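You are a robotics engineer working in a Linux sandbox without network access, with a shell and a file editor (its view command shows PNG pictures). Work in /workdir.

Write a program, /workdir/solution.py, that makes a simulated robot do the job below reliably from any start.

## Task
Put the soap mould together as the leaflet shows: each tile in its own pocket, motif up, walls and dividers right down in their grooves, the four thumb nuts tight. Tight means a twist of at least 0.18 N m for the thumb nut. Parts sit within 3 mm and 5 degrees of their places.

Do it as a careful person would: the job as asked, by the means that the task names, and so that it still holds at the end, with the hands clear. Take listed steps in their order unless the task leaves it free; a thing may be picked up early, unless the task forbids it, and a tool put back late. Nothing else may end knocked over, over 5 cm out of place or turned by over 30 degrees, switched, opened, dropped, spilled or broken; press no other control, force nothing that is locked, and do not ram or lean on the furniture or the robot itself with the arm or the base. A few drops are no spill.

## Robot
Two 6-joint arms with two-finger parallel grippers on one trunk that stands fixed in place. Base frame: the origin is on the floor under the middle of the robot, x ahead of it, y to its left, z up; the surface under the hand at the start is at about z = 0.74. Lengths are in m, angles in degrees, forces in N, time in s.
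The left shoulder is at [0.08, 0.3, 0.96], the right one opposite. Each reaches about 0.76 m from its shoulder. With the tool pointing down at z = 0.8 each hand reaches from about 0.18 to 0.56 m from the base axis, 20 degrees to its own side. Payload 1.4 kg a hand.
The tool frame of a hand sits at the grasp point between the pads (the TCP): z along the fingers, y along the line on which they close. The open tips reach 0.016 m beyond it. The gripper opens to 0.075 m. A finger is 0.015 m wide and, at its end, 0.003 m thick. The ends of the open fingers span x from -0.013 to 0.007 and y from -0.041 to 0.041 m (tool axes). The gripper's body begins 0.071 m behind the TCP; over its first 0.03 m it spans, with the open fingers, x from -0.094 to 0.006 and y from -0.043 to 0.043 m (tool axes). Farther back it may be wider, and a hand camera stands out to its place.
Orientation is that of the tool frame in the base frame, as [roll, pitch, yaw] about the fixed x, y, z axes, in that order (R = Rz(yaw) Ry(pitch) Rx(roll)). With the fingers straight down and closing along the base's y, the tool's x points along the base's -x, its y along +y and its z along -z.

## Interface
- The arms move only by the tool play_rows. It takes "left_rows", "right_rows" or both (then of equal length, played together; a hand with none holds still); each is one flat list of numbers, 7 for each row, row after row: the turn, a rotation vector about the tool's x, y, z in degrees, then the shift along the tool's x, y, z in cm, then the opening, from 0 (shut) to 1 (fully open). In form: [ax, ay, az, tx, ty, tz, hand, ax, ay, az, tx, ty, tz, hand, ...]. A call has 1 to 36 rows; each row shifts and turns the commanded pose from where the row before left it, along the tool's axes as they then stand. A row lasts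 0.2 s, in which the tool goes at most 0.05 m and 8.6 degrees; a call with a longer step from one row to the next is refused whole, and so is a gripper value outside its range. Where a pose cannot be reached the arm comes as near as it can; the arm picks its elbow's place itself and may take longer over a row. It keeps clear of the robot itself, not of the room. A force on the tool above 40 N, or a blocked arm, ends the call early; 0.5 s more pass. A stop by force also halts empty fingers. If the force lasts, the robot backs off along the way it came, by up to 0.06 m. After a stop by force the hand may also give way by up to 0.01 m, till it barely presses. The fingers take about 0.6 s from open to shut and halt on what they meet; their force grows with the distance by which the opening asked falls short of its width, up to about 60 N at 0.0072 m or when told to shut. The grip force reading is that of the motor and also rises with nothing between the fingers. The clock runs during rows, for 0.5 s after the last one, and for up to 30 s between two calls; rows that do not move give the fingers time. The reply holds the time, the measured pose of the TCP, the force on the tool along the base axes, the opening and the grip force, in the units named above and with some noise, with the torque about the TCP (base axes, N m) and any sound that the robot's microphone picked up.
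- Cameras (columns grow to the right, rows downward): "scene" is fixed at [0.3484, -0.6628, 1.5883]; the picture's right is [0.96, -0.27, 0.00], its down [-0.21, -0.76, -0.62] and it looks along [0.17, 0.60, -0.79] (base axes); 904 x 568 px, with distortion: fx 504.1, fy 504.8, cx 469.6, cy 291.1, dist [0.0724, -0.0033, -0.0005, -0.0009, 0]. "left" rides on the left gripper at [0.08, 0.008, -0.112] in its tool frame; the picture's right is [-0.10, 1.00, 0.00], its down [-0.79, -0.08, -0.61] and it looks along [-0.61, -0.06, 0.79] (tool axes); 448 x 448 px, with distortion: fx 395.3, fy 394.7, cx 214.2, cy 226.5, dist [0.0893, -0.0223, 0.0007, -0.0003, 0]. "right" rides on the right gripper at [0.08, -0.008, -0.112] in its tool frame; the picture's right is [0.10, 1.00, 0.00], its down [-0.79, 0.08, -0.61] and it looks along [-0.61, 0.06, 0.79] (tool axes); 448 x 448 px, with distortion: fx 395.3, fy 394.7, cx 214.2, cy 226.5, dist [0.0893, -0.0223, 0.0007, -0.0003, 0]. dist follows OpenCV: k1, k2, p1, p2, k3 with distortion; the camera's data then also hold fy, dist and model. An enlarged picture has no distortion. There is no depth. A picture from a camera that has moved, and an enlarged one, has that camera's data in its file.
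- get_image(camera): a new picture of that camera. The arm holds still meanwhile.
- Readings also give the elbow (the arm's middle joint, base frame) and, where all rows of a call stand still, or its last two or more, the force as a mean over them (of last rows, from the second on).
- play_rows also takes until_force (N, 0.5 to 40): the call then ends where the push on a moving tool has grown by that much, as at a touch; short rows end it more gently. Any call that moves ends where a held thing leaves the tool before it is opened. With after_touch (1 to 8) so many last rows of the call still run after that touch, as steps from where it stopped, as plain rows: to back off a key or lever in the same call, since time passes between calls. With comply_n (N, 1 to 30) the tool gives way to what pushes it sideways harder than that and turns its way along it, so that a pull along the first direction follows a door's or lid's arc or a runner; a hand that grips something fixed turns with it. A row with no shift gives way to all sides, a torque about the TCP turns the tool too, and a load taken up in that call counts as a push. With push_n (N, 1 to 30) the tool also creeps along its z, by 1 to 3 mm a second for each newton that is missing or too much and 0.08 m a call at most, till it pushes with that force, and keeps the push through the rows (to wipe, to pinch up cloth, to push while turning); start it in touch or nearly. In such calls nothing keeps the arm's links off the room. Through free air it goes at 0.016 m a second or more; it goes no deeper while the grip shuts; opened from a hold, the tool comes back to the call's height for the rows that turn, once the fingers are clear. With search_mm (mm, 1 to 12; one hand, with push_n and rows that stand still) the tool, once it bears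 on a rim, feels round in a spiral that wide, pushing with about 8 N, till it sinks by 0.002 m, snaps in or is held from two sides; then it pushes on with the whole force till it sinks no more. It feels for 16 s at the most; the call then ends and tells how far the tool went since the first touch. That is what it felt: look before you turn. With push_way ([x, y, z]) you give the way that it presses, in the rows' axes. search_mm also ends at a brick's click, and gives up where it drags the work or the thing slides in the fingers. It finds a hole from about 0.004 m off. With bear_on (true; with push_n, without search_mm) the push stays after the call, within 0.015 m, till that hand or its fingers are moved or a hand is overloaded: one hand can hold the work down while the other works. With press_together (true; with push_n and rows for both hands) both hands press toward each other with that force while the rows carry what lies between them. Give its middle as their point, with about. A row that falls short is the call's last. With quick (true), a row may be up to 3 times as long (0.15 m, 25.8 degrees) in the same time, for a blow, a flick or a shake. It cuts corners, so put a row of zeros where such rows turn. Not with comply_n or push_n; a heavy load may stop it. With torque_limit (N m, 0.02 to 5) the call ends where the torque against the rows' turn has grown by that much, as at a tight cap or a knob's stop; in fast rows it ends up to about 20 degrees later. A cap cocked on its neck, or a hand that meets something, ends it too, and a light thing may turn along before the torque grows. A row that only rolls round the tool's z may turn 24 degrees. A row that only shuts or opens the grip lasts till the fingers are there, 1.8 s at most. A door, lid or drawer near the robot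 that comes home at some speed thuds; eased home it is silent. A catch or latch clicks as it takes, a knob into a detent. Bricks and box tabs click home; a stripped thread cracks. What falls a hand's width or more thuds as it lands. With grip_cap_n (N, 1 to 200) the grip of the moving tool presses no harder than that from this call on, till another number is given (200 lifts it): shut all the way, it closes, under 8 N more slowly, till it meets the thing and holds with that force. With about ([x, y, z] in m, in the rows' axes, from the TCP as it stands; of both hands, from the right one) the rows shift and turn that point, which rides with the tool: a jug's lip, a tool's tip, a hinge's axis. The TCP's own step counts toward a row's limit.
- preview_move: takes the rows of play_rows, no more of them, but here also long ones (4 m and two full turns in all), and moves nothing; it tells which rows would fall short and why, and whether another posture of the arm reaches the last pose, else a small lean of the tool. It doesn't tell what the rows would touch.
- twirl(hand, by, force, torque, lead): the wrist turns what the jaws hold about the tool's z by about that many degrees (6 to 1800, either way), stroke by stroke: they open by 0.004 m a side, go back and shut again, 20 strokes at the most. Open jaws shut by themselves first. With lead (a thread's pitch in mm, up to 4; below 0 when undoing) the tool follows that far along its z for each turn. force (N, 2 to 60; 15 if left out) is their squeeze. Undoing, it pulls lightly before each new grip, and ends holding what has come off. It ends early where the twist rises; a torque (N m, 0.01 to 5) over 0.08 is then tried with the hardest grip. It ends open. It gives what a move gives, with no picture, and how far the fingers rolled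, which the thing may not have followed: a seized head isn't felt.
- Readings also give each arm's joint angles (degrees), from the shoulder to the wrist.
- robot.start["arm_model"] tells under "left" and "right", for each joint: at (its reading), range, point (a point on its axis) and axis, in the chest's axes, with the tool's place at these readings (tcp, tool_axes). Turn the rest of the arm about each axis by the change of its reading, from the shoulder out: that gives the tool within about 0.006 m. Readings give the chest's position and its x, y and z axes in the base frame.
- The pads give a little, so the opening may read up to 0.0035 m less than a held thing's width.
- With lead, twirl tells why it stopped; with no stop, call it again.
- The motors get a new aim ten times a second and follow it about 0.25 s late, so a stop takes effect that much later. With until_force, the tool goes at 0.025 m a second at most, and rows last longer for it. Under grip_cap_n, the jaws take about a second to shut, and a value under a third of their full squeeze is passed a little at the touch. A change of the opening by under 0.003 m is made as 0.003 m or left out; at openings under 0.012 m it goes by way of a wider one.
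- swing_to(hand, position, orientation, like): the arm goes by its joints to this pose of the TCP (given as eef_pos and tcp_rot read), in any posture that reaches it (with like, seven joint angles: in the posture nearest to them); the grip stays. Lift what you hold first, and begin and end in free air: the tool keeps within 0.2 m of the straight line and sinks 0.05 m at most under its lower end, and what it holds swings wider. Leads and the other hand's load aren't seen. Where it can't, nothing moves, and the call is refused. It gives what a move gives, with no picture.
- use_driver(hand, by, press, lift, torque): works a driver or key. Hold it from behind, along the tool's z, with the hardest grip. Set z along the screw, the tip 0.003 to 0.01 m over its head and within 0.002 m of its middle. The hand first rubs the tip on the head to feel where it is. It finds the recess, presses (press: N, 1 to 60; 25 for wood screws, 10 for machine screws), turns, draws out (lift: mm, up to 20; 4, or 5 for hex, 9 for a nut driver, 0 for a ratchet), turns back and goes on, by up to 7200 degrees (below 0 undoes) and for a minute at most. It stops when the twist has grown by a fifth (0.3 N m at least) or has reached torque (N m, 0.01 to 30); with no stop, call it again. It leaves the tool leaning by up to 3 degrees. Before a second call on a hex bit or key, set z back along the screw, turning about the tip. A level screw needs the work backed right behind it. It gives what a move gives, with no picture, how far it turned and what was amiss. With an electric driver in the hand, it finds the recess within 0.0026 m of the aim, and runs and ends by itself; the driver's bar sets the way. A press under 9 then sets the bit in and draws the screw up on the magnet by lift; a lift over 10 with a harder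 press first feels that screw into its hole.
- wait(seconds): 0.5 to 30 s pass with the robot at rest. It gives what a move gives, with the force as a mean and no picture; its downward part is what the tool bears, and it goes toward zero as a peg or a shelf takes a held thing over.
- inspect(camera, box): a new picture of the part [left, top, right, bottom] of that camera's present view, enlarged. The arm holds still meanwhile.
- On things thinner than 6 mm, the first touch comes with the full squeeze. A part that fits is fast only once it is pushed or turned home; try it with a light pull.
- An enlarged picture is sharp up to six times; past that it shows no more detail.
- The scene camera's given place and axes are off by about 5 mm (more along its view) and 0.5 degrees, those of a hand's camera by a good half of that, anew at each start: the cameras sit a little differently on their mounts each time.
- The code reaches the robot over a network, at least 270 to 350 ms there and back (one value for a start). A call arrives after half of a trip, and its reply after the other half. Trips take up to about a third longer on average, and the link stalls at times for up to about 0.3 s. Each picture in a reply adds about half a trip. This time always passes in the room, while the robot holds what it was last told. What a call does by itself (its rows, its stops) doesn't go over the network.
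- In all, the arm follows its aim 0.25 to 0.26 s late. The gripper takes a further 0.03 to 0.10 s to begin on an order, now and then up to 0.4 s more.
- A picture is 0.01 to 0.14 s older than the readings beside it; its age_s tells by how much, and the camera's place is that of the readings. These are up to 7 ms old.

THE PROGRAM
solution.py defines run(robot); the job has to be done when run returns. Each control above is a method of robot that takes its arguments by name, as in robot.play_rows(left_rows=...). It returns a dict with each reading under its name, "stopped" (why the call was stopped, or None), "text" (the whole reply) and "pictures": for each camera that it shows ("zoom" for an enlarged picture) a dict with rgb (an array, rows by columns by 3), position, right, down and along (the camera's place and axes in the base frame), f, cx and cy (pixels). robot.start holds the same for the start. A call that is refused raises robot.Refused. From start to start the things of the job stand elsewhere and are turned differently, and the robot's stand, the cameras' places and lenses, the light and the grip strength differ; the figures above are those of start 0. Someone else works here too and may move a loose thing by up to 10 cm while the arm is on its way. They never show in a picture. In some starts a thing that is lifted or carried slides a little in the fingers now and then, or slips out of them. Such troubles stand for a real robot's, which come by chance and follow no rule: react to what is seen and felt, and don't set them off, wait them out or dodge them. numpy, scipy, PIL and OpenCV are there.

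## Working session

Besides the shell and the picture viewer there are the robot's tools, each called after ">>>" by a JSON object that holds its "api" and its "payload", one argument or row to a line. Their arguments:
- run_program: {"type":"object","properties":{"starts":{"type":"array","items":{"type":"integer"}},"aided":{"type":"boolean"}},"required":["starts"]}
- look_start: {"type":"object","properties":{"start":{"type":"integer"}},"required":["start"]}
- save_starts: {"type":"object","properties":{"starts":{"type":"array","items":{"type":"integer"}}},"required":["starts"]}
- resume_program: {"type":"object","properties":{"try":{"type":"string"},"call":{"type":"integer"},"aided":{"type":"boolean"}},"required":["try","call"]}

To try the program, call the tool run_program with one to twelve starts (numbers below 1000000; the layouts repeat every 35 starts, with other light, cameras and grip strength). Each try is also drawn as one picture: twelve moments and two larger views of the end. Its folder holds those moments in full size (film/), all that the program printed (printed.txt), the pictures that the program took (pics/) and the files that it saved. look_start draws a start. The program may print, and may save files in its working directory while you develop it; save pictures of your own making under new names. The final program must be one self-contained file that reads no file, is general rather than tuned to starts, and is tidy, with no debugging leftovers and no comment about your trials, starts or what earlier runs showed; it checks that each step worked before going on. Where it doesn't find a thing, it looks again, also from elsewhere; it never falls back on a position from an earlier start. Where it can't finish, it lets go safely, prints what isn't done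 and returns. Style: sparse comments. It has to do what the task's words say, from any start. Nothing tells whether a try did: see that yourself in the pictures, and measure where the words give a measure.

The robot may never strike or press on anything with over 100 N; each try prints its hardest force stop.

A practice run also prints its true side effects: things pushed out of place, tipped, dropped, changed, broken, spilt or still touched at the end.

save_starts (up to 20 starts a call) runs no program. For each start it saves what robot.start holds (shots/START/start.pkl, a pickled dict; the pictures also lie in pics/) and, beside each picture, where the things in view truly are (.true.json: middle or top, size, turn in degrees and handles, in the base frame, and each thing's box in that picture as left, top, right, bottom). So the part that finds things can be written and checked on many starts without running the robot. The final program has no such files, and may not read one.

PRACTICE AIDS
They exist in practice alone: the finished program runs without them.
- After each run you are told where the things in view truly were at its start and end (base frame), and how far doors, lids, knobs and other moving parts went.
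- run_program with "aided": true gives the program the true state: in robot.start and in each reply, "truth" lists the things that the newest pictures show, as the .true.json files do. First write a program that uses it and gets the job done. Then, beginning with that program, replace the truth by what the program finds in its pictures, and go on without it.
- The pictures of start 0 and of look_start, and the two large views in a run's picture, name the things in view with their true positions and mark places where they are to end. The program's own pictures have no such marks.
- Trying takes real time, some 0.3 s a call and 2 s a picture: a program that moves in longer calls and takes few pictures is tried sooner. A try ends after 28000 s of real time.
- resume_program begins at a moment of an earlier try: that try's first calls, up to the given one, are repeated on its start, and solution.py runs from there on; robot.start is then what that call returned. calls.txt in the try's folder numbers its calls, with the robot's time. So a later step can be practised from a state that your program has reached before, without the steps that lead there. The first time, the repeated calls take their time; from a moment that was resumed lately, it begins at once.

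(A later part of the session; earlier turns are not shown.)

```bash
cd /workdir && cat src/30_arm.py
```

```text
# ---------------------------------------------------------------- the arms

LIMITS = np.array([(-148, 173), (-88, 118), (2, 175), (-88, 88), (2, 178), (-118, 118)]) * DEG
STRAIGHTEST, ELBOW_PLAY = 26 * DEG, 8.5 * DEG
SLACK = np.array([0.7, 0.6, 0.8, 1.2, 1.6, 1.5]) * DEG
WIDEST = 0.075


class Trouble(Exception):
    """A step did not work."""


def camera_pose(picture):
    return pose(np.c_[picture['right'], picture['down'], picture['along']], picture['position'])


def hand_things(T, opening):
    return [Thing('hand', T)] + [Thing('finger', T @ np.diag([1, side, 1, 1]) @ shift(y=opening / 2)) for side in (1, -1)]


class Arm:
    """The readings' kinematics, and a calibrated copy of them that tells where the tool truly is."""

    def __init__(self, name):
        self.name, self.side = name, 1 if name == 'left' else -1
        s = self.side
        self.foot = np.array([0.06, 0.3 * s, 0.96])
        self.pivots = self.foot + [(0, 0, 0), (0.02, 0, 0), (0.02, 0, 0.264), (-0.04, 0, 0.509), (-0.04, 0, 0.583),
                                   (-0.04, 0, 0.583), (0.004, -0.1663 * s, 0.583)]
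        self.axes = np.array([(0, 0, -s), (0, 1, 0), (0, 1, 0), (0, 1, 0), (-s, 0, 0), (0, 1, 0)], float)
        self.home = pose(np.array([(1, 0, 0), (0, 0, -s), (0, s, 0)]), self.pivots[6])
        self.screws = np.zeros((6, 4, 4))
        for screw, axis, pivot in zip(self.screws, self.axes, self.pivots):
            screw[:3, :3], screw[:3, 3] = np.cross(np.eye(3), axis), np.cross(pivot, axis)
        along = unit(np.array([-0.6092, -0.0596 * s, 0.7908]))
        right = unit(np.cross(along, UP))
        self.tool = Node(np.eye(4))
        self.camera = Node(pose(np.c_[right, np.cross(along, right), along], (0.08, 0.0078 * s, -0.112)), self.tool)
        self.q = self.read = self.aim = self.aimed = self.opening = self.held = self.width = None
        self.asked, self.tries = WIDEST, 0
        self.forget()

    def forget(self):
        self.sightings, self.flaws, self.doubt, self.fix = [], np.zeros(48), np.eye(48), np.eye(4)
        self.links = self.flawed_links(self.flaws)

    def flawed_links(self, flaws):
        """Each link is a little out of shape, and each joint reads off."""
        twists = flaws[:42].reshape(7, 6) * np.vstack([spread(10, 0.4), [spread(0.8, 0.15)] * 5, spread(1.5, 0.3)])
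        twists[:6, 3:] += self.axes * (flaws[42:] * (0.7, 0.7, 1, 3, 2, 2) * DEG)[:, None]
        twists[:2, 4] += np.array([-0.7, 0.8]) * DEG
        return [shift(*p) @ from_twist(x) @ shift(*-p) for p, x in zip(self.pivots, twists)]

    def forward(self, q, links=None):
        q = np.asarray(q)[..., None, None]
        T = np.eye(4)
        for i, screw in enumerate(self.screws):
            if links:
                T = T @ links[i]
            T = T @ (np.eye(4) + np.sin(q[..., i, :, :]) * screw + (1 - np.cos(q[..., i, :, :])) * screw @ screw)
        return (T @ links[6] if links else T) @ self.home

    def limbs(self, q):
        T, parts = np.eye(4), []
        for kind, screw, angle in zip((None, 'upper arm', 'forearm', 'wrist'), self.screws, self.true_posture(q, self.links)):
            T = T @ (np.eye(4) + np.sin(angle) * screw + (1 - np.cos(angle)) * screw @ screw)
            parts += [Thing(kind, T @ shift(*self.foot))] if kind else []
        return parts

    def body(self):
        return self.limbs(self.q) + hand_things(self.tool.T, self.opening)

    def backward(self, T):
        x, z = T[..., :3, 0], T[..., :3, 2]
        wrist = T[..., :3, 3] - 0.1663 * z - 0.044 * x - self.foot
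        out = unit(wrist * (1, 1, 0))
        dot = lambda a, b: (a * b).sum(-1)
        pitch = np.arctan2(dot(z, out), z[..., 2]) % (2 * np.pi)
        level = out * np.cos(pitch)[..., None] - UP * np.sin(pitch)[..., None]
        r, h = dot(wrist, out) - 0.02 - 0.074 * np.sin(pitch), wrist[..., 2] - 0.074 * np.cos(pitch)
        upper, fore = 0.264, np.hypot(0.06, 0.245)
        bend = np.arccos(np.clip((r * r + h * h - upper ** 2 - fore ** 2) / (2 * upper * fore), -1, 1))
        q2 = np.arctan2(r, h) - np.arctan2(fore * np.sin(bend), upper + fore * np.cos(bend))
        q3 = bend + np.arctan2(0.06, 0.245)
        return np.stack([-self.side * np.arctan2(out[..., 1], out[..., 0]), q2, q3, pitch - q2 - q3,
                         np.arccos(np.clip(-self.side * dot(z, np.cross(UP, out)), -1, 1)),
                         -self.side * np.arctan2(dot(np.cross(level, x), z), dot(level, x))], -1)

    def true_posture(self, q, links):
        """The wrist sags, and the elbow is never farther from its reading than its play."""
        sagged, pitch = np.array(q), np.sum(q[..., 1:4], -1)
        sagged[..., 3] += 0.8 * DEG * np.sin(pitch)
        sagged[..., 4] -= 0.5 * DEG * np.cos(pitch) * np.cos(q[..., 4])
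        true = self.backward(self.forward(sagged, links))
        excess = np.clip(true[..., 2], q[..., 2] - ELBOW_PLAY, q[..., 2] + ELBOW_PLAY) - true[..., 2]
        return true + excess[..., None] * (0, -0.49, 1, -0.51, 0, 0)

    def truly(self, q):
        return self.fix @ self.forward(self.true_posture(q, self.links))

    def solve(self, T):
        """The joint readings at which the tool truly has this pose (or these poses)."""
        q = true = self.backward(inverse(self.fix) @ np.asarray(T))
        for _ in range(5):
            q = q + wrap(true - self.true_posture(q, self.links))
        q[..., 2] = np.where(true[..., 2] < STRAIGHTEST - ELBOW_PLAY, 0, q[..., 2])
        return q

    def ease(self, q):
        """How far the posture is from the nearest joint limit and from the stretched arm."""
        return np.minimum(np.minimum(q - LIMITS[:, 0], LIMITS[:, 1] - q).min(-1) - 2 * DEG, q[..., 2] - STRAIGHTEST)

    def take(self, read):
        self.read = read
        self.tool.T = self.truly(self.q) @ inverse(self.forward(self.q)) @ read

    def keep_fix(self):
        """Keeps what a fit has made of the tool's pose as a correction for the moves nearby."""
        fitted = self.tool.T
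        self.fix = np.eye(4)
        self.take(self.read)
        self.fix, self.tool.T = fitted @ inverse(self.tool.T), fitted

    def linearise(self, q):
        """The camera's pose, and how it changes with the flaws."""
        C = self.forward(self.true_posture(q, self.links)) @ self.camera.T
        back = inverse(C)
        D = np.array([back @ self.forward(self.true_posture(q, self.flawed_links(self.flaws + step))) @ self.camera.T
                      for step in 1e-3 * np.eye(48)])
        return C, np.moveaxis(np.concatenate([D[..., :3, 3], D[..., (2, 0, 1), (1, 2, 0)]], -1), 0, -1) / 1e-3

    def camera_doubt(self, q):
        J = self.linearise(q)[1]
        return J @ self.doubt @ np.swapaxes(J, -1, -2) + np.diag(spread(0.8, 0.15) ** 2)

    def learn(self, camera, covariance):
        """Takes the camera's fitted pose as a sighting, and fits the flaws to all sightings."""
        seen = camera @ inverse(self.read @ self.camera.T) @ self.forward(self.q) @ self.camera.T
        self.sightings.append((self.q, seen, inverse(np.linalg.cholesky(covariance + np.diag(spread(0.6, 0.12) ** 2)))))
        qs, seen, whiten = map(np.array, zip(*self.sightings))
        for _ in range(2):
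            C, J = self.linearise(qs)
            r = np.einsum('nij,nj->ni', whiten, [to_twist(D) for D in inverse(C) @ seen])
            w = 1 / np.sqrt(1 + (r * r).mean(1) / 9) if _ else np.ones(len(r))
            J, r = (w[:, None, None] * whiten @ J).reshape(-1, 48), (w[:, None] * r).ravel()
            self.doubt = inverse(J.T @ J + np.eye(48))
            self.flaws = self.flaws + self.doubt @ (J.T @ r - self.flaws)
            self.links = self.flawed_links(self.flaws)
        self.take(self.read)


class Rig:
    """Talks to the robot."""

    def __init__(self, robot):
        self.robot = robot
        self.left, self.right = self.arms = Arm('left'), Arm('right')
        self.scene = Node(camera_pose(robot.start['pictures']['scene']))
        self.update(robot.start)

    def other(self, arm):
        return self.arms[arm is self.left]

    def update(self, reply):
        self.reply = reply
        for arm in self.arms:
            roll, pitch, yaw = np.array(reply[arm.name + '_tcp_rot']) * DEG
            arm.q = np.delete(reply[arm.name + '_joint angles'], 2) * DEG
            arm.take(pose(turn((0, 0, yaw)) @ turn((0, pitch, 0)) @ turn((roll, 0, 0)), reply[arm.name + '_eef_pos']))
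            arm.opening = reply[arm.name + '_opening']
            arm.aim = arm.read
        return reply

    def play(self, paths, **options):
        """Plays paths of poses, given as the readings would have them, and tells why they were stopped, if so."""
        paths = {arm: line(arm.aim, path[0], 0.04, 8 * DEG) + list(path[1:]) for arm, path in paths.items()}
        count = max(map(len, paths.values()))
        for first in range(0, count, 36):
            rows, aims = {}, {}
            for arm, path in paths.items():
                poses = [arm.aim] + [path[min(i, len(path) - 1)] for i in range(first, min(first + 36, count))]
                steps = np.array([to_twist(inverse(a) @ b) for a, b in zip(poses, poses[1:])])
                table = np.c_[steps[:, 3:] / DEG, steps[:, :3] * 100, np.full(len(steps), arm.asked / WIDEST)]
                rows[arm.name + '_rows'], aims[arm] = np.round(table, 5).ravel().tolist(), poses[-1]
            stopped = self.update(self.robot.play_rows(**rows, **options))['stopped']
            for arm, aim in aims.items():
                arm.aimed = arm.read if stopped else aim
            for arm in self.arms:
                if arm.held and arm.opening < 0.6 * arm.width:
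                    raise Trouble(f'the {arm.held.name} slipped out of the fingers')
            if stopped:
                return stopped
            for arm in aims if first + 36 < count else ():
                arm.aim = arm.aimed

    def rows_through(self, arm, postures, step=0.04):
        """Poses for a way through these postures, straight in the joints' space."""
        path, last = [], arm.q
        for q in postures:
            fine = arm.forward(np.linspace(last, q, 9))
            lengths = [max(np.array(gap(a, b)) / (step, 7.5 * DEG)) for a, b in zip(fine, fine[1:])]
            path += list(arm.forward(np.linspace(last, q, int(8 * max(lengths)) + 2)[1:]))
            last = q
        return path

    def rows_along(self, arm, poses, step):
        """Poses for a way that is truly straight between these poses."""
        path = [arm.tool.T]
        for T in poses:
            path += line(path[-1], T, step)
        return self.reachable(arm, path[1:])

    def reachable(self, arm, poses):
        """True poses as the readings would have them."""
        postures = arm.solve(poses)
        if arm.ease(postures).min() < -6 * DEG:
            raise Trouble(f'the {arm.name} arm cannot reach there')
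        return list(arm.forward(postures))

    def follow(self, paths, **options):
        stopped = self.play(paths, **options)
        if stopped:
            raise Trouble(stopped)

    def move(self, arm, *poses, step=0.02, **options):
        self.follow({arm: self.rows_along(arm, poses, step)}, **options)

    def settle(self, arm, T, within=0.7 * MM, lever=0.05, tries=3):
        """Corrects the tool's pose till it is that near, for points as far from it as the lever."""
        for _ in range(tries):
            offset, angle = gap(arm.tool.T, T)
            if np.hypot(offset, angle * lever) < within:
                break
            self.move(arm, T)

    def way_in(self, arm, T):
        """Poses that lead up and come down to this one from the same side in every joint, so that friction and play act alike."""
        q, above = arm.solve([T, raised(T, 0.01)])
        way = (above - q) * (0, 1, 1, 1, 0, 0)
        way = np.where(way < 0, -1, 1) * np.maximum(abs(way), SLACK)
        clear = [raised(arm.aim, T[2, 3] - arm.tool.T[2, 3] + 0.004)] * int(arm.tool.T[2, 3] < T[2, 3])
        return clear + line(clear[0] if clear else arm.aim, arm.forward(q + way), 0.02) + list(arm.forward(q + np.outer((1, 0.5, 0), way)))

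    def trim(self, arm, share):
        """Lets the next move make up for only a share of the last one's error, and hardly press any harder."""
        arm.aim = between(arm.aimed, arm.read, share)
        arm.aim[2, 3] = min(arm.read[2, 3], arm.aimed[2, 3] + 0.001)

    def grip(self, widths, **options):
        for arm, width in widths.items():
            arm.asked = float(np.clip(width, 0, WIDEST))
        self.play({arm: [arm.read] * (3 if arm.asked == 0 else 1) for arm in widths}, **options)

    def picture(self, camera, box=None):
        if box is None:
            return self.robot.get_image(camera=camera)['pictures'][camera]
        return self.robot.inspect(camera=camera, box=[int(round(b)) for b in box])['pictures']['zoom']

    def look(self, arm, box=None):
        return View(self.picture(arm.name, box), arm.camera, self.other(arm).body()).mask_gripper(arm.opening)
```

```bash
cd /workdir && cat src/20_vision.py
```

```text
# ---------------------------------------------------------------- fitting shapes to pictures

# Sections of a finger: height, back and front along the tool's x, and thickness, in mm.
FINGER = np.array([(15.5, -5, 6.5, 2.4), (8, -12, 6.5, 3.8), (0, -20, 6.5, 5.3), (-13, -33, 6.5, 8), (-22, -44, 6.5, 12),
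                   (-37, -66, 6.5, 19), (-47, -96, 6.5, 26), (-60, -96, 6.5, 28)]) * MM
DIRECTIONS = 12


def corners(box):
    return np.array(list(itertools.product(*box)))


class View:
    """A picture, the frame of the camera that took it, and what hides the scene in it."""

    def __init__(self, picture, camera, screens=(), doubt=spread(1.3, 0.22)):
        self.rgb, self.camera, self.screens = picture['rgb'], camera, [DECK, *screens]
        self.f = np.array([picture['f'], picture.get('fy', picture['f'])])
        self.centre = np.array([picture['cx'], picture['cy']])
        self.dist = picture.get('dist')
        self.size = np.array(self.rgb.shape[1::-1])
        self.free = np.ones(self.rgb.shape[:2], np.uint8)
        tone = cv2.GaussianBlur(100 * np.log(self.rgb + np.float32(60)), (0, 0), 0.8)
        self.slopes = [cv2.Sobel(tone, cv2.CV_32F, *d, scale=16).astype(np.int16) for d in ((1, 0), (0, 1))]
        self.lines, self.doubt = None, doubt

    def frozen(self):
        self.camera = Node(self.camera.world)
        return self

    def pixels(self, X):
        x = X[..., :2] / np.maximum(X[..., 2:], 1e-3)
        if self.dist is not None:
            k1, k2, p1, p2 = self.dist[:4]
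            r = np.minimum((x * x).sum(-1, keepdims=True), 2.0)
            x = x * (1 + k1 * r + k2 * r * r + 2 * x @ np.array([[p2], [p1]])) + r * (p2, p1)
        return x * self.f + self.centre

    def project(self, points):
        return self.pixels(apply(inverse(self.camera.world), points))

    def on_plane(self, uv, height):
        x = (uv - self.centre) / self.f
        for _ in range(4):
            x = x + (uv - self.pixels(np.c_[x, np.ones(len(x))])) / self.f
        C = self.camera.world
        rays = np.c_[x, np.ones(len(x))] @ C[:3, :3].T
        return C[:2, 3] + rays[:, :2] * (height - C[2, 3]) / np.minimum(rays[:, 2:], -1e-3)

    def inside(self, uv, border=3):
        within = ((uv > border) & (uv < self.size - 1 - border)).all(-1)
        i = np.clip(np.round(uv), 0, self.size - 1).astype(int)
        return within & (self.free[i[..., 1], i[..., 0]] > 0)

    def mask_gripper(self, opening, margin=1.2 * MM):
        hulls = [corners([(-0.096, -0.001), (-0.06, 0.06), (-0.085, -0.059)])]
        for side in (1, -1):
            rings = [[(x, side * (opening / 2 + y), z) for x in (back, front) for y in (0, thick)]
                     for z, back, front, thick in FINGER]
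            hulls += [np.array(a + b) for a, b in zip(rings, rings[1:])]
        for hull in hulls:
            uv = self.pixels(apply(inverse(self.camera.T), hull))
            cv2.fillConvexPoly(self.free, cv2.convexHull(np.clip(uv, -9999, 9999).astype(np.int32)), 0)
        size = 2 * int(margin / 0.14 * self.f[0]) + 3
        self.free = cv2.erode(self.free, np.ones((size, size), np.uint8))
        return self

    @functools.lru_cache(maxsize=14)
    def edge_maps(self, blur):
        """How much of an edge there is near each pixel (in hundredths), for each direction, less the local average."""
        gx, gy = (g / np.float32(128) for g in self.slopes)
        xx, yy, xy = (np.einsum('ijk,ijk->ij', a, b) for a, b in ((gx, gx), (gy, gy), (gx, gy)))
        strength = np.sqrt(xx + yy)
        bins = (np.arctan2(2 * xy, xx - yy) * (DIRECTIONS / 2 / np.pi)) % DIRECTIONS
        ridge = np.maximum(strength - cv2.blur(strength, (7, 7)), 0)
        ridge *= self.free / (ridge + 1.5) * (100 * math.hypot(blur, 0.8))
        maps = np.zeros((DIRECTIONS, *(self.size[::-1] + 2)), np.int16)
        for k in range(DIRECTIONS):
            layer = ridge * np.clip(abs(abs(bins - k) - DIRECTIONS / 2) - (DIRECTIONS / 2 - 1.4), 0, 1)
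            maps[k, 1:-1, 1:-1] = cv2.GaussianBlur(layer, (0, 0), blur) - cv2.blur(layer, (25, 25))
        return np.clip(maps, -127, 127).astype(np.int8)


class Edges:
    """The points on some things' edges that a view should show."""

    def __init__(self, view, things, others, spacing):
        self.view = view
        eye, to_camera = view.camera.world[:3, 3], inverse(view.camera.world)
        solids = [(inverse(t.world), t.shape) for t in {*things, *others, *view.screens}]
        rows, owner = [np.zeros((0, 7))], []
        for k, thing in enumerate(things):
            W = thing.world
            local_eye = apply(inverse(W), eye)
            S = thing.shape.samples(local_eye)
            X = apply(to_camera @ W, S[:, :3])
            sight = unit(local_eye - S[:, :3])
            scale = view.f[0] / np.maximum(X[:, 2], 1e-3)
            across = np.cross(S[:, 3:6], sight)
            along = np.linalg.norm(across, axis=1) * scale
            facing = np.c_[(S[:, 6:9] * sight).sum(1), (S[:, 9:12] * sight).sum(1)]
            keep = (X[:, 2] > 0.03) & (S[:, 16] < S[:, 17] * along / spacing) & (S[:, 15] * along > 1.2)
            keep &= (facing.max(1) > -0.1) & view.inside(view.pixels(X))
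            S, facing, scale = S[keep], facing[keep], scale[keep]
            narrow = ((facing > 0) & (facing * S[:, 12:14] * scale[:, None] < 3) & (S[:, 12:14] < 0.09)).any(1)
            probe = apply(W, S[:, :3] + 0.25 * MM * (S[:, 6:9] + S[:, 9:12]))
            seen = probe[:, 2] > TABLE - 0.02
            for to_local, solid in solids:
                local, origin = apply(to_local, probe), apply(to_local, eye)
                near = np.flatnonzero(seen & blocked(origin, local, solid.hull))
                seen[near[blocked(origin, local[near], solid.boxes)]] = False
            weight = S[:, 14] * np.where(narrow, 0.25, 1)
            rows.append(np.c_[S[:, :6], weight][seen])
            owner += [k] * int(seen.sum())
        rows = np.vstack(rows)
        self.things, self.owner = things, np.array(owner, int)
        self.local, self.tangent, self.weight = rows[:, :3], rows[:, 3:6], rows[:, 6]

    def locate(self, priors):
        """Their pixels, their normals in the picture, and how the pixels move with the free frames."""
        view, C = self.view, self.view.camera.world
        W = np.array([t.world for t in self.things])[self.owner]
        X = np.einsum('nij,nj->ni', W[:, :3, :3], self.local) + W[:, :3, 3]
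        Xc = apply(inverse(C), X)
        self.uv = view.pixels(Xc)
        lens = np.zeros((len(X), 2, 3))
        lens[:, 0, 0] = lens[:, 1, 1] = 1
        lens[:, :, 2] = -Xc[:, :2] / Xc[:, 2:]
        lens = (lens * (view.f[0] / Xc[:, 2, None, None])) @ C[:3, :3].T
        t = unit(np.einsum('nij,njk,nk->ni', lens, W[:, :3, :3], self.tangent))
        self.normal = np.c_[-t[:, 1], t[:, 0]]
        blocks = []
        for node, root in priors.items():
            sign = np.array([node in t.chain() for t in self.things])[self.owner] - 1.0 * (node in view.camera.chain())
            N = node.world
            motion = np.concatenate([lens, np.cross((X - N[:3, 3])[:, None], lens)], 2)
            blocks.append(sign[:, None, None] * (motion @ (np.kron(np.eye(2), N[:3, :3]) @ root)))
        self.jacobian = np.concatenate(blocks, 2) if blocks else np.zeros((len(X), 2, 0))
        return self

    def score(self, steps, blur):
        maps = self.view.edge_maps(blur)
        pick = slice(None, None, 1 + len(self.uv) * len(steps) // 1000000)
        layer = np.round(np.arctan2(self.normal[pick, 1], self.normal[pick, 0]) / np.pi * DIRECTIONS).astype(int)
        J, steps = self.jacobian[pick].astype(np.float32), steps.astype(np.float32)
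        u, v = (np.clip(self.uv[pick, i, None].astype(np.float32) + 1.5 + J[:, i] @ steps.T, 0, self.view.size[i] + 1)
                .astype(np.int32) for i in (0, 1))
        return (self.weight[pick] * pick.step / 100).astype(np.float32) @ maps[layer[:, None] % DIRECTIONS, v, u]

    def measure(self, reach):
        """The offset of the picture's edge from each point along its normal, and how clear that edge is."""
        s = np.arange(-reach - 1, reach + 1.1, 0.5)
        grid = (self.uv[:, None] + self.normal[:, None] * s[:, None]).astype(np.float32)
        gx, gy = (cv2.remap(g, grid[..., 0], grid[..., 1], cv2.INTER_CUBIC) / 128 for g in self.view.slopes)
        nx, ny = self.normal.T[:, :, None, None]
        across, along = (np.linalg.norm(g, axis=2) for g in (gx * nx + gy * ny, gy * nx - gx * ny))
        a, b, c = across[:, :-2], across[:, 1:-1], across[:, 2:]
        clear = np.clip(b - 1.5 * along[:, 1:-1] - 0.5 * across.min(1, keepdims=True), 0, None)
        clear = clear / (clear + 2.5) * ((b >= a) & (b > c))
        i = np.arange(len(b)), (clear * np.exp(-0.5 * (s[1:-1] / reach) ** 2 * 2)).argmax(1)
        self.offset = s[1:-1][i[1]] + 0.25 * np.clip((a[i] - c[i]) / np.minimum(a[i] - 2 * b[i] + c[i], -1e-6), -2, 2)
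        self.clear = clear[i] * self.view.inside(self.uv + self.normal * self.offset[:, None], 2)
        return self


class Fit:
    """Moves the frames in priors (frame: spread, or a root of its covariance) so that the things match the views."""

    def __init__(self, views, things, priors, others=(), spacing=5.0):
        self.views, self.things, self.others, self.spacing = views, list(things), list(others), spacing
        self.priors = {n: np.diag(p)[:, p > 0] if p.ndim == 1 else p for n, p in priors.items()}
        ends = np.cumsum([0] + [p.shape[1] for p in self.priors.values()])
        self.slices = {n: slice(a, b) for n, a, b in zip(self.priors, ends, ends[1:])}
        self.start = {n: n.T.copy() for n in self.priors}
        self.x = np.zeros(ends[-1])
        self.covariance = np.eye(len(self.x))
        self.edges = []

    def put(self, x):
        self.x = x
        for node, root in self.priors.items():
            node.T = self.start[node] @ from_twist(root @ x[self.slices[node]])

    def undo(self):
        self.put(0 * self.x)

    def collect(self, things=None, views=None):
        edges = [Edges(view, things or self.things, self.things + self.others, self.spacing) for view in views or self.views]
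        self.edges = [e for e in edges if len(e.owner)]

    def search(self, nodes=None, things=None, count=4000):
        """Tries poses from all over the prior, and closes in on the best of them."""
        nodes = nodes or list(self.priors)
        self.collect(things, [view for view in self.views if {*nodes} & {*view.camera.chain()}] if len(nodes) == 1 else None)
        if not self.edges:
            return self
        free = np.zeros(len(self.x), bool)
        for node in nodes:
            free[self.slices[node]] = True
        J = np.vstack([e.locate(self.priors).jacobian.reshape(-1, len(free)) for e in self.edges])[:, free]
        power, axes = np.linalg.eigh(2 * J.T @ J / len(J))
        reach = np.sqrt(np.maximum(power, 1e-9))
        tries = RNG.normal(size=(count, free.sum())) * 1.2 @ axes.T - self.x[free]
        tries[0] = 0
        for blur, keep in ((4.0, 60), (4.0, 40), (2.0, 25), (2.0, 15), (1.0, 8), (1.0, 1))[2 * (reach.max() < 5):]:
            steps = np.zeros((len(tries), len(free)))
            steps[:, free] = tries
            value = sum(e.score(steps, blur) for e in self.edges) - 0.5 * ((self.x + steps) ** 2).sum(1)
            best, open_ = [], np.ones(len(tries), bool)
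            while open_.any() and len(best) < keep:
                best.append(tries[np.where(open_, value, -np.inf).argmax()])
                open_ &= np.linalg.norm((tries - best[-1]) @ axes * reach, axis=1) > 0.5 * blur
            jitter = RNG.normal(size=(len(best), 1500 // len(best), free.sum())) * np.minimum(0.45 * blur / reach, 0.6)
            jitter[:, 0] = 0
            tries = (np.array(best)[:, None] + jitter @ axes.T).reshape(-1, free.sum())
        x = self.x.copy()
        x[free] += best[0]
        self.put(x)
        return self

    def refine(self, reaches=(3.0, 2.0, 1.5)):
        self.collect()
        for reach in reaches if self.edges else ():
            J = np.vstack([np.einsum('ni,nik->nk', e.locate(self.priors).normal, e.jacobian) for e in self.edges])
            offset = np.concatenate([e.measure(reach).offset for e in self.edges])
            trust = np.concatenate([e.weight * e.clear for e in self.edges]) / 0.6 ** 2
            step = np.zeros(len(self.x))
            for _ in range(4):
                w = trust / (1 + ((offset - J @ step) / (0.35 * reach)) ** 2) ** 2
                H = J.T @ (J * w[:, None]) + np.eye(len(step))
                step = np.linalg.solve(H, J.T @ (w * offset) - self.x)
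            self.covariance = np.linalg.inv(H)
            self.put(self.x + step)
        for e in self.edges:
            e.locate({}).measure(1.5)
        return self

    def support(self, thing=None):
        """The share of the expected edge points that the pictures bear out, and their number."""
        found = total = 0.0
        for e in self.edges:
            w = e.weight * np.array([thing in (None, t) for t in e.things])[e.owner]
            found += w @ (np.minimum(e.clear / 0.4, 1) * np.exp(-0.5 * (e.offset / 0.8) ** 2))
            total += w.sum()
        return found / max(total, 1e-9), total

    def error(self, node):
        root, s = self.priors[node], self.slices[node]
        return root @ self.covariance[s, s] @ root.T
```

```bash
cd /workdir && cat src/40_plan.py
```

```text
# ---------------------------------------------------------------- planning

def grid(*ranges, step):
    axes = [np.linspace(a, b, int(np.ceil((b - a) / step)) + 1) for a, b in ranges]
    return np.array(list(itertools.product(*axes)))


def hull_points(box, step, margin):
    points = grid(*box, step=step)
    points = points[(abs(points[:, :, None] - np.array(box)) < 1e-9).any((1, 2))]
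    return np.c_[points, np.full(len(points), margin)]


def gripper_points():
    """Points on a finger and on the rest of the hand, each with the room that it needs."""
    finger = []
    for z in np.r_[15.5:0:-3, -2:-61:-5.5] * MM:
        back, front, thick = (np.interp(-z, -FINGER[:, 0], FINGER[:, i]) for i in (1, 2, 3))
        room = np.interp(z, (-0.04, 0, 0.012), (0.003, 0.001, 0.0005))
        finger += [(x, y, z, room) for x, y in grid((back, front), (0, thick), step=0.0065) if y in (0, thick) or x in (back, front)]
    body = [hull_points([(-0.095, 0.006), (-0.048, 0.048), (-0.1, -0.06)], 0.014, 0.008),
            hull_points([(0.073, 0.097), (-0.02, 0.02), (-0.133, -0.109)], 0.013, 0.008),
            [(x, 0, -0.132, 0.012) for x in (0.0, 0.02, 0.04, 0.06)],
            [(-0.044, 0, z, 0.045) for z in (-0.12, -0.15, -0.18, -0.21)]]
    return np.array(finger), np.vstack(body)


FINGER_POINTS, BODY_POINTS = gripper_points()
OUTER_POINTS = BODY_POINTS[(abs(BODY_POINTS[:, 1]) > 0.047) | (BODY_POINTS[:, 0] > 0.09) | (BODY_POINTS[:, 3] > 0.01)].astype(np.float32)
PART_POINTS = {kind: hull_points(s.hull[0], 0.007 if kind != 'base' else 0.02, 0) for kind, s in SHAPES.items() if s.size.any()}


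def hand_points(opening, held=None):
    finger = FINGER_POINTS + (0, opening / 2, 0, 0)
    clouds = [finger, finger * (1, -1, 1, 1), BODY_POINTS]
    if held:
        clouds.append(np.c_[apply(held.T, PART_POINTS[held.kind][:, :3]), PART_POINTS[held.kind][:, 3]])
    return np.vstack(clouds)


def box_distance(points, boxes):
    d = np.maximum(boxes[:, :, 0] - points[:, None], points[:, None] - boxes[:, :, 1])
    return (np.linalg.norm(np.maximum(d, 0), axis=2) + np.minimum(d.max(2), 0)).min(1)


def clearance(T, cloud, things, enough=0.012, table=True):
    """The least room to spare between the points of a cloud at this pose and the things, the deck or the table."""
    points, need = apply(T, cloud[:, :3]), cloud[:, 3]
    least = min(enough, (points[:, 2] - need).min() - TABLE) if table else enough
    low, high = (points - need[:, None]).min(0), (points + need[:, None]).max(0)
    for thing in [DECK, *things]:
        W, hull = thing.world, thing.shape.hull
        middle, half = apply(W, hull[0].mean(1)), abs(W[:3, :3]) @ np.ptp(hull[0], axis=1) / 2
        if np.maximum(low - middle - half, middle - half - high).max() < least:
            local = (points - W[:3, 3]) @ W[:3, :3]
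            near = box_distance(local, hull) - need < least
            if near.any():
                least = min(least, (box_distance(local[near], thing.shape.boxes) - need[near]).min())
    return least


def in_sight(eye, points, things):
    hidden = [blocked(apply(inverse(t.world), eye), apply(inverse(t.world), points), t.shape.boxes) for t in [DECK, *things]]
    return ~np.any(hidden, 0)


def viewpoints(arm, target, distances, slopes=(25, 85), count=3000):
    """Postures from which the hand's camera sees the target over the fingers, with the directions that it looks in."""
    azimuth, slope, roll = RNG.uniform((-np.pi, slopes[0] * DEG, -np.pi), (np.pi, slopes[1] * DEG, np.pi), (count, 3)).T
    ways = np.c_[np.cos(azimuth) * np.cos(slope), np.sin(azimuth) * np.cos(slope), -np.sin(slope)]
    level = unit(np.cross(ways, UP))
    right = level * np.cos(roll)[:, None] + np.cross(ways, level) * np.sin(roll)[:, None]
    C = np.tile(np.eye(4), (count, 1, 1))
    C[:, :3] = np.stack([right, np.cross(ways, right), ways, target - ways * RNG.uniform(*distances, (count, 1))], -1)
    poses = C @ pose(turn((-0.2, 0, 0))) @ inverse(arm.camera.T)
    postures = arm.solve(poses)
    good = (arm.ease(postures) > 4 * DEG) & (poses[:, 0, 3] > 0.22) & (poses[:, 2, 2] < -0.3)
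    return postures[good], ways[good]


def overlooks(arm, targets, distances):
    """Postures for looking at any of the targets from well above everything."""
    postures = viewpoints(arm, RNG.choice(targets, 12000), distances, (40, 88), 12000)[0]
    poses = arm.truly(postures)
    extremes = poses @ np.array([(0, 0, 0.016, 1), (0.1, 0, -0.11, 1), (-0.096, 0, -0.047, 1), (-0.044, 0, -0.2, 1)]).T
    x, y, z = np.moveaxis(extremes[:, :3], 1, 0)
    return postures[(z.min(1) > TABLE + 0.135) & (x.max(1) < 0.64) & (abs(y * arm.side - 0.21).max(1) < 0.38) & (poses[:, 0, 3] > 0.24)]


CELLS = grid((0.2, 0.9), (-0.66, 0.66), (TABLE + 0.01,) * 2, step=0.03)
CELLS = CELLS[np.hypot(CELLS[:, 0] - 0.06, abs(CELLS[:, 1]) - 0.3) < 0.85]


def coverage(cameras):
    """How well each hand camera's pose sees each cell of the table."""
    rows = []
    for C in cameras:
        x, y, z = apply(inverse(C), CELLS).T
        inside = (abs(x) < 0.5 * z) & (y > -0.52 * z) & (y < z * np.where(abs(x) < 0.2 * z, 0.3, -0.12))
        sight = C[:3, 3] - CELLS
        rows.append(np.minimum(0.4 * sight[:, 2] / (sight ** 2).sum(1), 1) * inside * in_sight(C[:3, 3], CELLS, []))
    return np.array(rows).reshape(-1, len(CELLS))


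def lifted(arm, q, height):
    """A posture with the tool that high over the same spot, leaning outwards as far as the reach asks for."""
    T = arm.truly(q)
    if T[2, 3] >= height:
        return q
    T[2, 3] = height
    across = np.cross(unit((T[:3, 3] - arm.foot) * (1, 1, 0)), UP)
    leans = np.r_[0:60:3, -3:-30:-3] * DEG
    postures = arm.solve([about(T[:3, 3], across * lean) @ T for lean in leans])
    return postures[(np.minimum(arm.ease(postures), min(arm.ease(q), 3 * DEG)) - 0.02 * abs(leans)).argmax()]


def lookout(arm, T):
    """A pose near this one from which the robot's deck does not hide what is under the hand."""
    spot = np.r_[T[0, 3] - 0.03, T[1, 3], TABLE]
    poses = np.array([about(T[:3, 3], (0, lean * DEG, 0)) @ T for lean in range(0, 31, 5)])
    for pose_, ease in zip(poses, arm.ease(arm.solve(poses))):
        if ease > 0 and in_sight((pose_ @ arm.camera.T)[:3, 3], spot[None], [])[0]:
            return pose_
    return T


def route(arm, goal, things):
    """Postures that lead to the goal by the lowest way over everything."""
    cloud = hand_points(max(arm.asked, arm.opening), arm.held)
    ends = [clearance(arm.truly(q), cloud, things) for q in (arm.q, goal)]
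    best = None
    for height in TABLE + np.array([0.05, 0.075, 0.1, 0.125, 0.15, 0.18, 0.21, 0.25]):
        way = [arm.q, lifted(arm, arm.q, height), lifted(arm, goal, height), goal]
        fine = np.vstack([np.linspace(a, b, int(abs(b - a) @ (0.5, 0.5, 0.4, 0.3, 0.3, 0.2) / 0.012) + 2)
                          for a, b in zip(way, way[1:])])
        poses = arm.truly(fine)
        room = np.inf
        for T in RNG.permutation(poses):
            allowed = [end + 0.25 * gap(T, E)[0] - 0.002 for end, E in zip(ends, poses[[0, -1]])]
            room = min(room, clearance(T, cloud, things, 0.02) - min(0.015, *allowed))
            if best and room < best[0]:
                break
        if not best or room > best[0]:
            best = room, [q for q, last in zip(way[1:], way) if abs(q - last).max() > 1e-6]
        if room >= 0:
            break
    return best[1]


# ---------------------------------------------------------------- taking parts and giving them to their places

# For each kind: the fingertips' height over its underside, their places along it, and how far the tool may lean across it.
GRIPS = {'tile': (7, (0, 8, 16), 0), 'long wall': (29, (0, 14, 45, 60), 24), 'end wall': (31, (0, 15, 30), 20),
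         'long divider': (33, (0, 14, 45), 4), 'cross divider': (33, (18, 32, 45), 4), 'bar': (2, (0, 15, 30, 50), 0),
         'nut': (3.2, (0,), 0)}
# How far a part travels straight down into its place.
ENTRY = {'tile': 0.0054, 'long wall': 0.071, 'end wall': 0.05, 'long divider': 0.05, 'cross divider': 0.05, 'bar': 0.021,
         'nut': 0.0046}
HOVER = 0.03
TIPS = corners([(-0.005, 0.0065), (-0.0024, 0.0024), (0.0155, 0.0155)])


def tip_pose(yaw, tilt, point, depth=0.0):
    """The tool's pose with the fingers, that far up from their tips, over a point and their lowest corner at its height."""
    T = downward(yaw, tilt)
    T[:3, 3] = np.array(point) - np.r_[apply(T, TIPS.mean(0) - UP * depth)[:2], apply(T, TIPS)[:, 2].min()]
    return T


def stance(thing):
    """The frame under the middle of a thing as it lies, and its size in that frame."""
    W, size = thing.world, thing.shape.size
    up = 1 if abs(W[2, 1]) > abs(W[2, 2]) else 2
    z = W[:3, up] * np.sign(W[2, up])
    return pose(np.c_[W[:3, 0], np.cross(z, W[:3, 0]), z], apply(W, UP * size[2] / 2) - z * size[up] / 2), size[[0, 3 - up, up]]


def upright(thing):
    return thing.world[2, 2] > 0.71


@functools.lru_cache(maxsize=None)
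def grasps_of(kind, height):
    """Poses of the tool in the frame under a part, and how bad each is."""
    places = sorted({side * place for place in GRIPS[kind][1] for side in (1, -1)})
    yaws, tilts = (range(0, 360, 20), range(-15, 36, 10)) if kind == 'nut' else ((0, 180), range(-25, 46, 5))
    options = list(itertools.product(yaws, tilts, places))
    depth, scale = 0.006 * (kind == 'nut'), 12 if kind == 'tile' else 25
    poses = [tip_pose(yaw * DEG, tilt * DEG, (place * MM, 0, height * MM), depth) for yaw, tilt, place in options]
    return np.array(poses), np.array([((tilt - 5) / 20) ** 2 + (place / scale) ** 2 for _, tilt, place in options])


def off_deck(poses, margin):
    """Whether the hand stays that far from the front of the robot's deck at these poses."""
    front, top = apply(DECK.world, DECK.shape.boxes[0, :, 1])[::2]
    good = np.ones(poses.shape[:-2], bool)
    near = poses[..., 0, 3] < front + 0.24
    x, z = np.moveaxis(poses[near][:, ::2, :3].astype(np.float32) @ OUTER_POINTS[:, :3].T + poses[near][:, ::2, 3:], 1, 0)
    good[near] = (np.maximum(x - front, z - top) - OUTER_POINTS[:, 3]).min(1, initial=1) > margin
    return good


def strain(arm, poses, rise, slack=0.0):
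    """How awkward it is for the arm to be at these poses and that much above them."""
    q = arm.solve(np.array([poses, raised(poses, rise)]))
    ease = arm.ease(q).min(0)
    good = (ease > -slack) & off_deck(poses, -0.1 * slack) & off_deck(arm.forward(q[0]), -0.004 - 0.1 * slack)
    return np.where(good, (np.maximum(20 * DEG - ease, 0) / (10 * DEG)) ** 2 + ((q[0, ..., 4] - np.pi / 2) / 0.9) ** 2, np.inf)


def leaning(W, grasps, lean):
    return W @ about(UP * 0.04, (lean, 0, 0)) @ grasps


class Plan:
    def __init__(self, arm, part, grasp, lean, width, opening, goal, least, cost):
        self.arm, self.part, self.grasp, self.lean, self.width, self.opening = arm, part, grasp, lean, width, opening
        self.goal, self.least, self.cost = goal, least, cost

    def pick(self):
        return leaning(self.part.world, self.grasp, self.lean)


def plans(arm, part, things, goals=None, entry=0.0, at=None, offered=False):
    """Ways to take a part, where it lies or as it is offered upright, and to put it at one of the goals; the likeliest first."""
    lying = Thing(part.kind, np.eye(4) if offered else part.world if at is None else at)
    F, (_, width, height) = stance(lying)
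    tips, _, most = GRIPS[part.kind] if upright(lying) else (np.interp(height / MM, (5, 18, 50), (1, 6, 33)), 0, 0)
    grasps, cost = grasps_of(part.kind, tips)
    grasps = inverse(lying.world) @ F @ grasps
    others = [t for t in things if t is not part]
    leans = np.arange(-most, most + 1, 4) * DEG if not offered else np.zeros(1)
    poses = np.array([leaning(lying.world, grasps, lean) for lean in leans])
    total = (cost + (leans[:, None] / (7 * DEG)) ** 2 + (0 if offered else strain(arm, poses, HOVER)))[None]
    if goals is not None and total.min() < np.inf:
        total = total + strain(arm, np.array(goals)[:, None] @ grasps, entry + 0.008)[:, None]

    @functools.lru_cache(maxsize=None)
    def take(l, g):
        options = []
        for spare in np.array([0.018, 0.011, 0.006]) if not offered else ():
            opening = min(width + spare + 0.02 * abs(leans[l]), WIDEST)
            cloud = hand_points(opening)
            if clearance(poses[l, g], hand_points(opening + 0.02), [lying], table=False) < 0.001 or clearance(poses[l, g], cloud, []) < 0:
                break
            options.append((min(clearance(poses[l, g], cloud, others, table=False), spare / 2 - 0.0005), opening))
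            if options[-1][0] > 0.005:
                break
        return (1, min(width + 0.022, WIDEST)) if offered else max(options, default=(-1, 0))

    @functools.lru_cache(maxsize=None)
    def give(k, g):
        return 1 if goals is None else clearance(goals[k] @ grasps[g], hand_points(width + 0.003), others, table=False)

    for k, l, g in zip(*np.unravel_index(np.argsort(total, None)[:np.isfinite(total).sum()], total.shape)):
        room, opening = take(l, g)
        if room > 0.0003 and give(k, g) > 0:
            crowding = (max(0.005 - room, 0) / 0.002) ** 2 + (max(0.003 - give(k, g), 0) / 0.0015) ** 2
            yield Plan(arm, part, grasps[g], leans[l], width, opening, goals and goals[k], total[k, l, g], total[k, l, g] + crowding)
        if take.cache_info().misses + give.cache_info().misses > 1200:
            return


def plan(*arguments, **options):
    """The best of those ways, or None."""
    best = None
    for way in plans(*arguments, **options):
        if best and way.least > best.cost - 0.3:
            break
        best = way if not best or way.cost < best.cost else best
    return best


def handover(giver, taker, part, things, goals, entry):
    """A way for one hand to take a part as it lies, one for the other hand to take it over, and the part's pose meanwhile."""
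    gives = list(itertools.islice(plans(giver, part, things), 40))
    takes = list(itertools.islice(plans(taker, part, things, goals, entry, offered=True), 60)) if gives else []
    meetings = np.array([pose(turn(unit(RNG.normal(size=3)) * np.pi * RNG.random() ** 0.4), p) @ shift(z=-part.shape.size[2] / 2)
                         for p in RNG.uniform((0.32, -0.12, TABLE + 0.17), (0.52, 0.12, TABLE + 0.3), (2500, 3))])

    @functools.lru_cache(maxsize=None)
    def ease(way):
        return way.arm.ease(way.arm.solve([meetings @ way.grasp, meetings @ way.grasp @ shift(z=-0.05)])).min(0)

    tried = 0
    for give, take in sorted(itertools.product(gives, takes), key=lambda pair: pair[0].cost + pair[1].cost):
        hand = hand_things(give.grasp, give.width) + hand_things(give.grasp, give.opening)
        if min(clearance(shift(z=9) @ take.grasp, hand_points(w), [Thing(t.kind, shift(z=9) @ t.T) for t in hand])
               for w in (take.width, take.opening)) < 0.003:
            continue
        both = np.minimum(ease(give), ease(take))
        for i in np.argsort(-both)[:20]:
            if both[i] > 8 * DEG and all(
                    clearance(meetings[i] @ a.grasp, hand_points(a.opening), things + b.arm.limbs(b.arm.solve(meetings[i] @ b.grasp))) > 0.01
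                    for a, b in ((give, take), (take, give))):
                return give, take, meetings[i]
        tried += 1
        if tried == 15:
            break
    return None


class Slot:
    """A place in the base's frame: what goes there, and the poses that it may have."""

    def __init__(self, name, x, y, z, *yaws):
        self.name, self.kind = name, 'tile' if name in POCKETS else name
        self.poses = [flat(x * MM, y * MM, z * MM, yaw * DEG) for yaw in yaws]
        self.part, self.tight = None, False

    @property
    def done(self):
        return self.part is not None and (self.tight or self.kind != 'nut')


NUT_SEAT = (PLATE + 60) * MM


def leaflet():
    return [
        [Slot(colour, x, y, PLATE - POCKET_DEPTH, 90, -90) for colour, (x, y) in sorted(POCKETS.items(), key=lambda p: abs(p[1][0]))],
        [Slot('long wall', 0, y, PLATE, 180 * (y > 0)) for y in (83.5, -83.5)],
        [Slot('end wall', x, 0, PLATE, np.sign(x) * 90) for x in (89, -89)],
        [Slot('long divider', 0, 0, PLATE, 0, 180)],
        [Slot('cross divider', x, 0, PLATE, 90, -90) for x in (28.5, -28.5)],
        [Slot('bar', x, 0, PLATE + 50, 90, -90) for x in (104, -104)],
        [Slot('nut', x, y, STUD_TOP - ENTRY['nut'] / MM, *range(0, 360, 20)) for x, y in STUDS],
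    ]


def nut_pose(nut, yaw, tilt):
    return tip_pose(yaw, tilt, nut.world[:3, 3] + UP * GRIPS['nut'][0] * MM, 0.006)


def strokes(arms, nut):
    """The arm and the tilt that turn a nut farthest in one stroke, and the headings at which a stroke begins and ends."""
    options = []
    for arm, tilt in itertools.product(arms, np.array([0, 8, 15, 22, 30, 36]) * DEG):
        yaws = np.angle(planar(nut.world)[0] - complex(*arm.foot[:2])) + np.arange(150, -150, -3) * DEG
        good = arm.ease(arm.solve([nut_pose(nut, yaw, tilt) for yaw in yaws])) > 4 * DEG
        for fine, run in itertools.groupby(zip(good, yaws), lambda pair: pair[0]):
            run = [yaw for _, yaw in run]
            options += [(run[0] - run[-1] - 1.5 * tilt, arm, tilt, run[0], run[-1])] * int(fine and len(run) > 10)
    if not options:
        raise Trouble('no hand can turn a nut there')
    return max(options, key=lambda option: option[0])[1:]


# ---------------------------------------------------------------- moving things about on the table (places are complex numbers)

def planar(T):
    return complex(T[0, 3], T[1, 3]), yaw_of(T)


def footprint(thing):
    F, size = stance(thing)
    return apply(F, grid((-size[0] / 2, size[0] / 2), (-size[1] / 2, size[1] / 2), (0, 0), step=0.012))[:, :2] @ (1, 1j)


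def gaps(size, spots, yaws, things):
    """The gaps between each thing and a rectangle at each of these places."""
    rows = np.zeros((len(things), len(spots)))
    for row, thing in zip(rows, things):
        local = (footprint(thing) - spots[:, None]) * np.exp(-1j * (yaws + 0 * spots.real))[:, None]
        row[:] = np.hypot(np.maximum(abs(local.real) - size[0] / 2, 0), np.maximum(abs(local.imag) - size[1] / 2, 0)).min(1)
    return rows


def border(things):
    """The outline, anticlockwise, of the part of the table that is known to be there because things lie on it."""
    points = np.concatenate([footprint(t) for t in things])
    return cv2.convexHull(np.c_[points.real, points.imag].astype(np.float32))[:, 0] @ (1, 1j)


def overhang(outline, size, spots, yaws):
    ends = spots[:, None] + np.exp(1j * (yaws + 0 * spots.real))[:, None] * (np.array(rectangle(*size[:2])) @ (1, 1j))
    sides = np.roll(outline, -1) - outline
    return -((ends[..., None] - outline) * np.conj(sides) / abs(sides)).imag.min((1, 2))


def awkwardness(arms, kind, spots, yaws, limit=0.48):
    """How hard it is to reach a part at these places: the tool can lean out along the part, but not across it."""
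    out = np.array([spots - complex(*arm.foot[:2]) for arm in arms])
    gain = 0.035 if kind == 'nut' else 0.14 * abs(np.cos(np.angle(out) - yaws)) ** 1.3
    return (np.maximum((abs(out) - gain).min(0) - limit, 0) / 0.012) ** 2


def trouble_of_moving(things):
    return np.array([1e4 if t.parent else {'nut': 2, 'tile': 3, 'bar': 8, 'end wall': 15, 'long wall': 15}.get(t.kind, 1e4) for t in things])


def base_target(base, needs, things, outline):
    """A place for the base at which the arms reach all the open slots, and the things that are in the way there."""
    here, yaw = planar(base.world)
    spots = np.r_[here, RNG.uniform((0.38, -0.09), (0.56, 0.09), (2500, 2)) @ (1, 1j)]
    yaws = yaw + np.r_[0, RNG.uniform(-1, 1, 2500)]
    cost = 4 * (spots != here) + abs(spots - here) / 0.1 + abs(yaws - yaw) / 0.5
    cost += (np.maximum(overhang(outline, base.shape.size, spots, yaws) - 0.012, 0) / 0.003) ** 2
    cost += (np.maximum(0.42 - spots.real, 0) / 0.015) ** 2
    for slot, detours in needs:
        offset, angle = planar(slot.poses[0])
        hard = {arm: awkwardness([arm], slot.kind, spots + offset * np.exp(1j * yaws), yaws + angle) for arm in detours}
        cost += np.min([hard[arm] + 5 * np.maximum(hard[arm] - 7, 0) + detours[arm] for arm in detours], 0)
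    best = np.r_[0, np.argsort(cost)[:1000]]
    spots, yaws, cost = spots[best], yaws[best], cost[best]
    room = np.array([gaps(base.shape.size, here + s * (spots - here), yaw + s * (yaws - yaw), things) for s in np.linspace(0, 1, 9)])
    blocking = (room.min(0) < np.minimum(0.01, room[0] - 0.003)) | (room[-1] < np.minimum(0.014, room[0] - 0.003))
    i = (cost + trouble_of_moving(things) @ blocking).argmin()
    return flat(spots[i].real, spots[i].imag, TABLE, yaws[i]), [t for t, b in zip(things, blocking[:, i]) if b]


def base_drag(arms, base, target, studs, things):
    """For each hand a stud to pinch and the tool's pose there, such that together they can take the base to the target."""
    path = np.array([between(base.world, target, s) for s in np.linspace(0, 1, 5)])
    attitudes = list(itertools.product(np.arange(-60, 61, 15) * DEG, np.arange(0, 46, 7.5) * DEG))
    options = {arm: [] for arm in arms}
    for arm, stud in itertools.product(arms, studs):
        poses = np.array([[tip_pose(yaw, tilt, apply(B, stud), 0.007) for yaw, tilt in attitudes] for B in path])
        cost = strain(arm, poses, HOVER).max(0) + [(tilt / 0.4) ** 2 + (yaw + 0.15 * arm.side) ** 2 for yaw, tilt in attitudes]
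        for i in np.argsort(cost)[:12]:
            if cost[i] < np.inf and all(clearance(T, hand_points(0.026), things + [Thing('base', B)]) > 0.002 for T, B in zip(poses[:, i], path)):
                options[arm].append((cost[i], stud, poses[:, i]))
    for pair in sorted(itertools.product(*options.values()), key=lambda pair: pair[0][0] + pair[1][0]):
        (_, one, left), (_, other, right) = pair
        if one is not other and all(clearance(A, hand_points(0.026), hand_things(B, 0.026), 0.03) > 0.025 for A, B in zip(left, right)):
            return {arm: (stud, poses[0]) for arm, (_, stud, poses) in zip(arms, pair)}
    return None


def free_places(part, things, outline, cost_of):
    """Poses on the table for a part as it lies, with room round them; the cheapest first."""
    F, size = stance(part)
    spots, yaws = RNG.uniform((0.25, -0.58), (0.58, 0.58), (3000, 2)) @ (1, 1j), RNG.uniform(-np.pi, np.pi, 3000)
    cost = cost_of(spots, yaws) + abs(spots - planar(F)[0]) / 0.15 + (np.maximum(0.34 - spots.real, 0) / 0.03) ** 2
    cost += (np.maximum(overhang(outline, size, spots, yaws) - 0.005, 0) / 0.004) ** 2
    others = [t for t in things if t is not part]
    wanted = np.array([0.06 if t.kind == 'base' else 0.04 if stance(t)[1][2] > 0.03 else 0.025 for t in others])[:, None]
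    room = gaps(size, spots, yaws, others)
    cost += np.where(room.min(0) > 0.012, ((np.maximum(1 - room / wanted, 0) / 0.2) ** 2).max(0), np.inf)
    return [flat(spots[i].real, spots[i].imag, TABLE, yaws[i]) @ inverse(F) @ part.world for i in np.argsort(cost)[:40] if cost[i] < 50]


def touching(arm, points, count=5000):
    """Poses in which the shut fingertips' lowest corner is at one of the points."""
    spots = RNG.choice(points, count)
    azimuth, tilt, roll = RNG.uniform((-0.7, 0, -2), (0.7, 0.95, 2), (count, 3)).T
    azimuth += np.arctan2(*(spots - arm.foot).T[1::-1])
    poses = np.array([downward(a, t) @ flat(0, 0, 0, r) for a, t, r in zip(azimuth, tilt, roll)])
    tips = poses[:, :3, :3] @ TIPS.T
    poses[:, :3, 3] = spots - tips[np.arange(count), :, tips[:, 2].argmin(1)]
    return poses, tilt


def slide_plan(arm, thing, riders, things, outline, cost_of):
    """A touch with shut fingers, a straight move that lowers the cost, and what is in its way. A rack is pulled by a divider."""
    F, size = stance(thing)
    here, yaw = planar(F)
    others = [t for t in things if t is not thing and t not in riders]
    moves = RNG.uniform(0.02, 0.24, 1500) * np.exp(2j * np.pi * RNG.random(1500))
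    if riders:
        back = F[:3, 1] * np.sign(F[:3, 1] @ (F[:3, 3] - arm.foot))
        first = min(riders, key=lambda t: t.world[:3, 3] @ back)
        points = [F[:3, 3] + back * ((first.world[:3, 3] - F[:3, 3]) @ back + d) + UP * 0.041 + F[:3, 0] * 0.01 * s
                  for d in (0.016, 0.02, 0.024) for s in (-1, 0, 1)]
        moves = abs(moves) * complex(*-back[:2]) * np.exp(0.1j * np.angle(moves))
        size = SHAPES['long divider'].size[0], size[1]
    else:
        a, b = size[:2] / 2 - np.minimum(size[:2] / 2, (0.022, 0.01))
        points = apply(F, grid((-a, a), (-b, b), (size[2],) * 2, step=0.007))
    moves = np.r_[0, moves]
    room = np.array([gaps(size, here + s * moves, yaw, others) for s in np.linspace(0, 1, 9)])
    blocking = room.min(0) < np.minimum(0.012, room[0] - 0.002)
    crowding = np.where(blocking, 0, np.maximum(0.03 - room[-1], 0) / 0.01).max(0) ** 2
    cost = cost_of(moves) + abs(moves) / 0.15 + crowding + trouble_of_moving(others) @ blocking
    beyond = overhang(outline, size, here + moves, yaw)
    cost[beyond > max(beyond[0], 0) + 0.02] = np.inf
    poses, tilt = touching(arm, points)
    start = strain(arm, poses, 0.02)
    effort = (tilt / 0.35) ** 2 + (abs(poses[:, :2, 3] @ (1, 1j) - here) / 0.06) ** 2
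    good = np.argsort(start + effort)[:min(np.isfinite(start).sum(), 900)]
    poses, start, effort, cloud = poses[good], start[good], effort[good], hand_points(0)
    free = functools.lru_cache(None)(lambda i: clearance(raised(poses[i], 0.003), cloud, things) > (0.003 if riders else 0.001))
    better = [k for k in np.argsort(cost) if cost[k] < 0.8 * cost[0] - 0.5]
    for k in [better[int(rank) - 1] for rank in np.unique(np.geomspace(1, len(better), 30).round())] if better and len(good) else ():
        ways = np.array([shift(s * moves[k].real, s * moves[k].imag) @ poses for s in (0.25, 0.5, 0.75, 1)])
        total = np.maximum(strain(arm, ways[1::2], 0.02).max(0), start) + effort
        staying = [t for t, b in zip(others, blocking[:, k]) if not b]
        for i in itertools.islice(filter(free, np.argsort(total)[:np.isfinite(total).sum()]), 12):
            if all(clearance(T, cloud, staying, table=False) > 0.004 for T in ways[:, i]):
                return inverse(thing.world) @ poses[i], shift(moves[k].real, moves[k].imag), [t for t in others if t not in staying]
    return None
```

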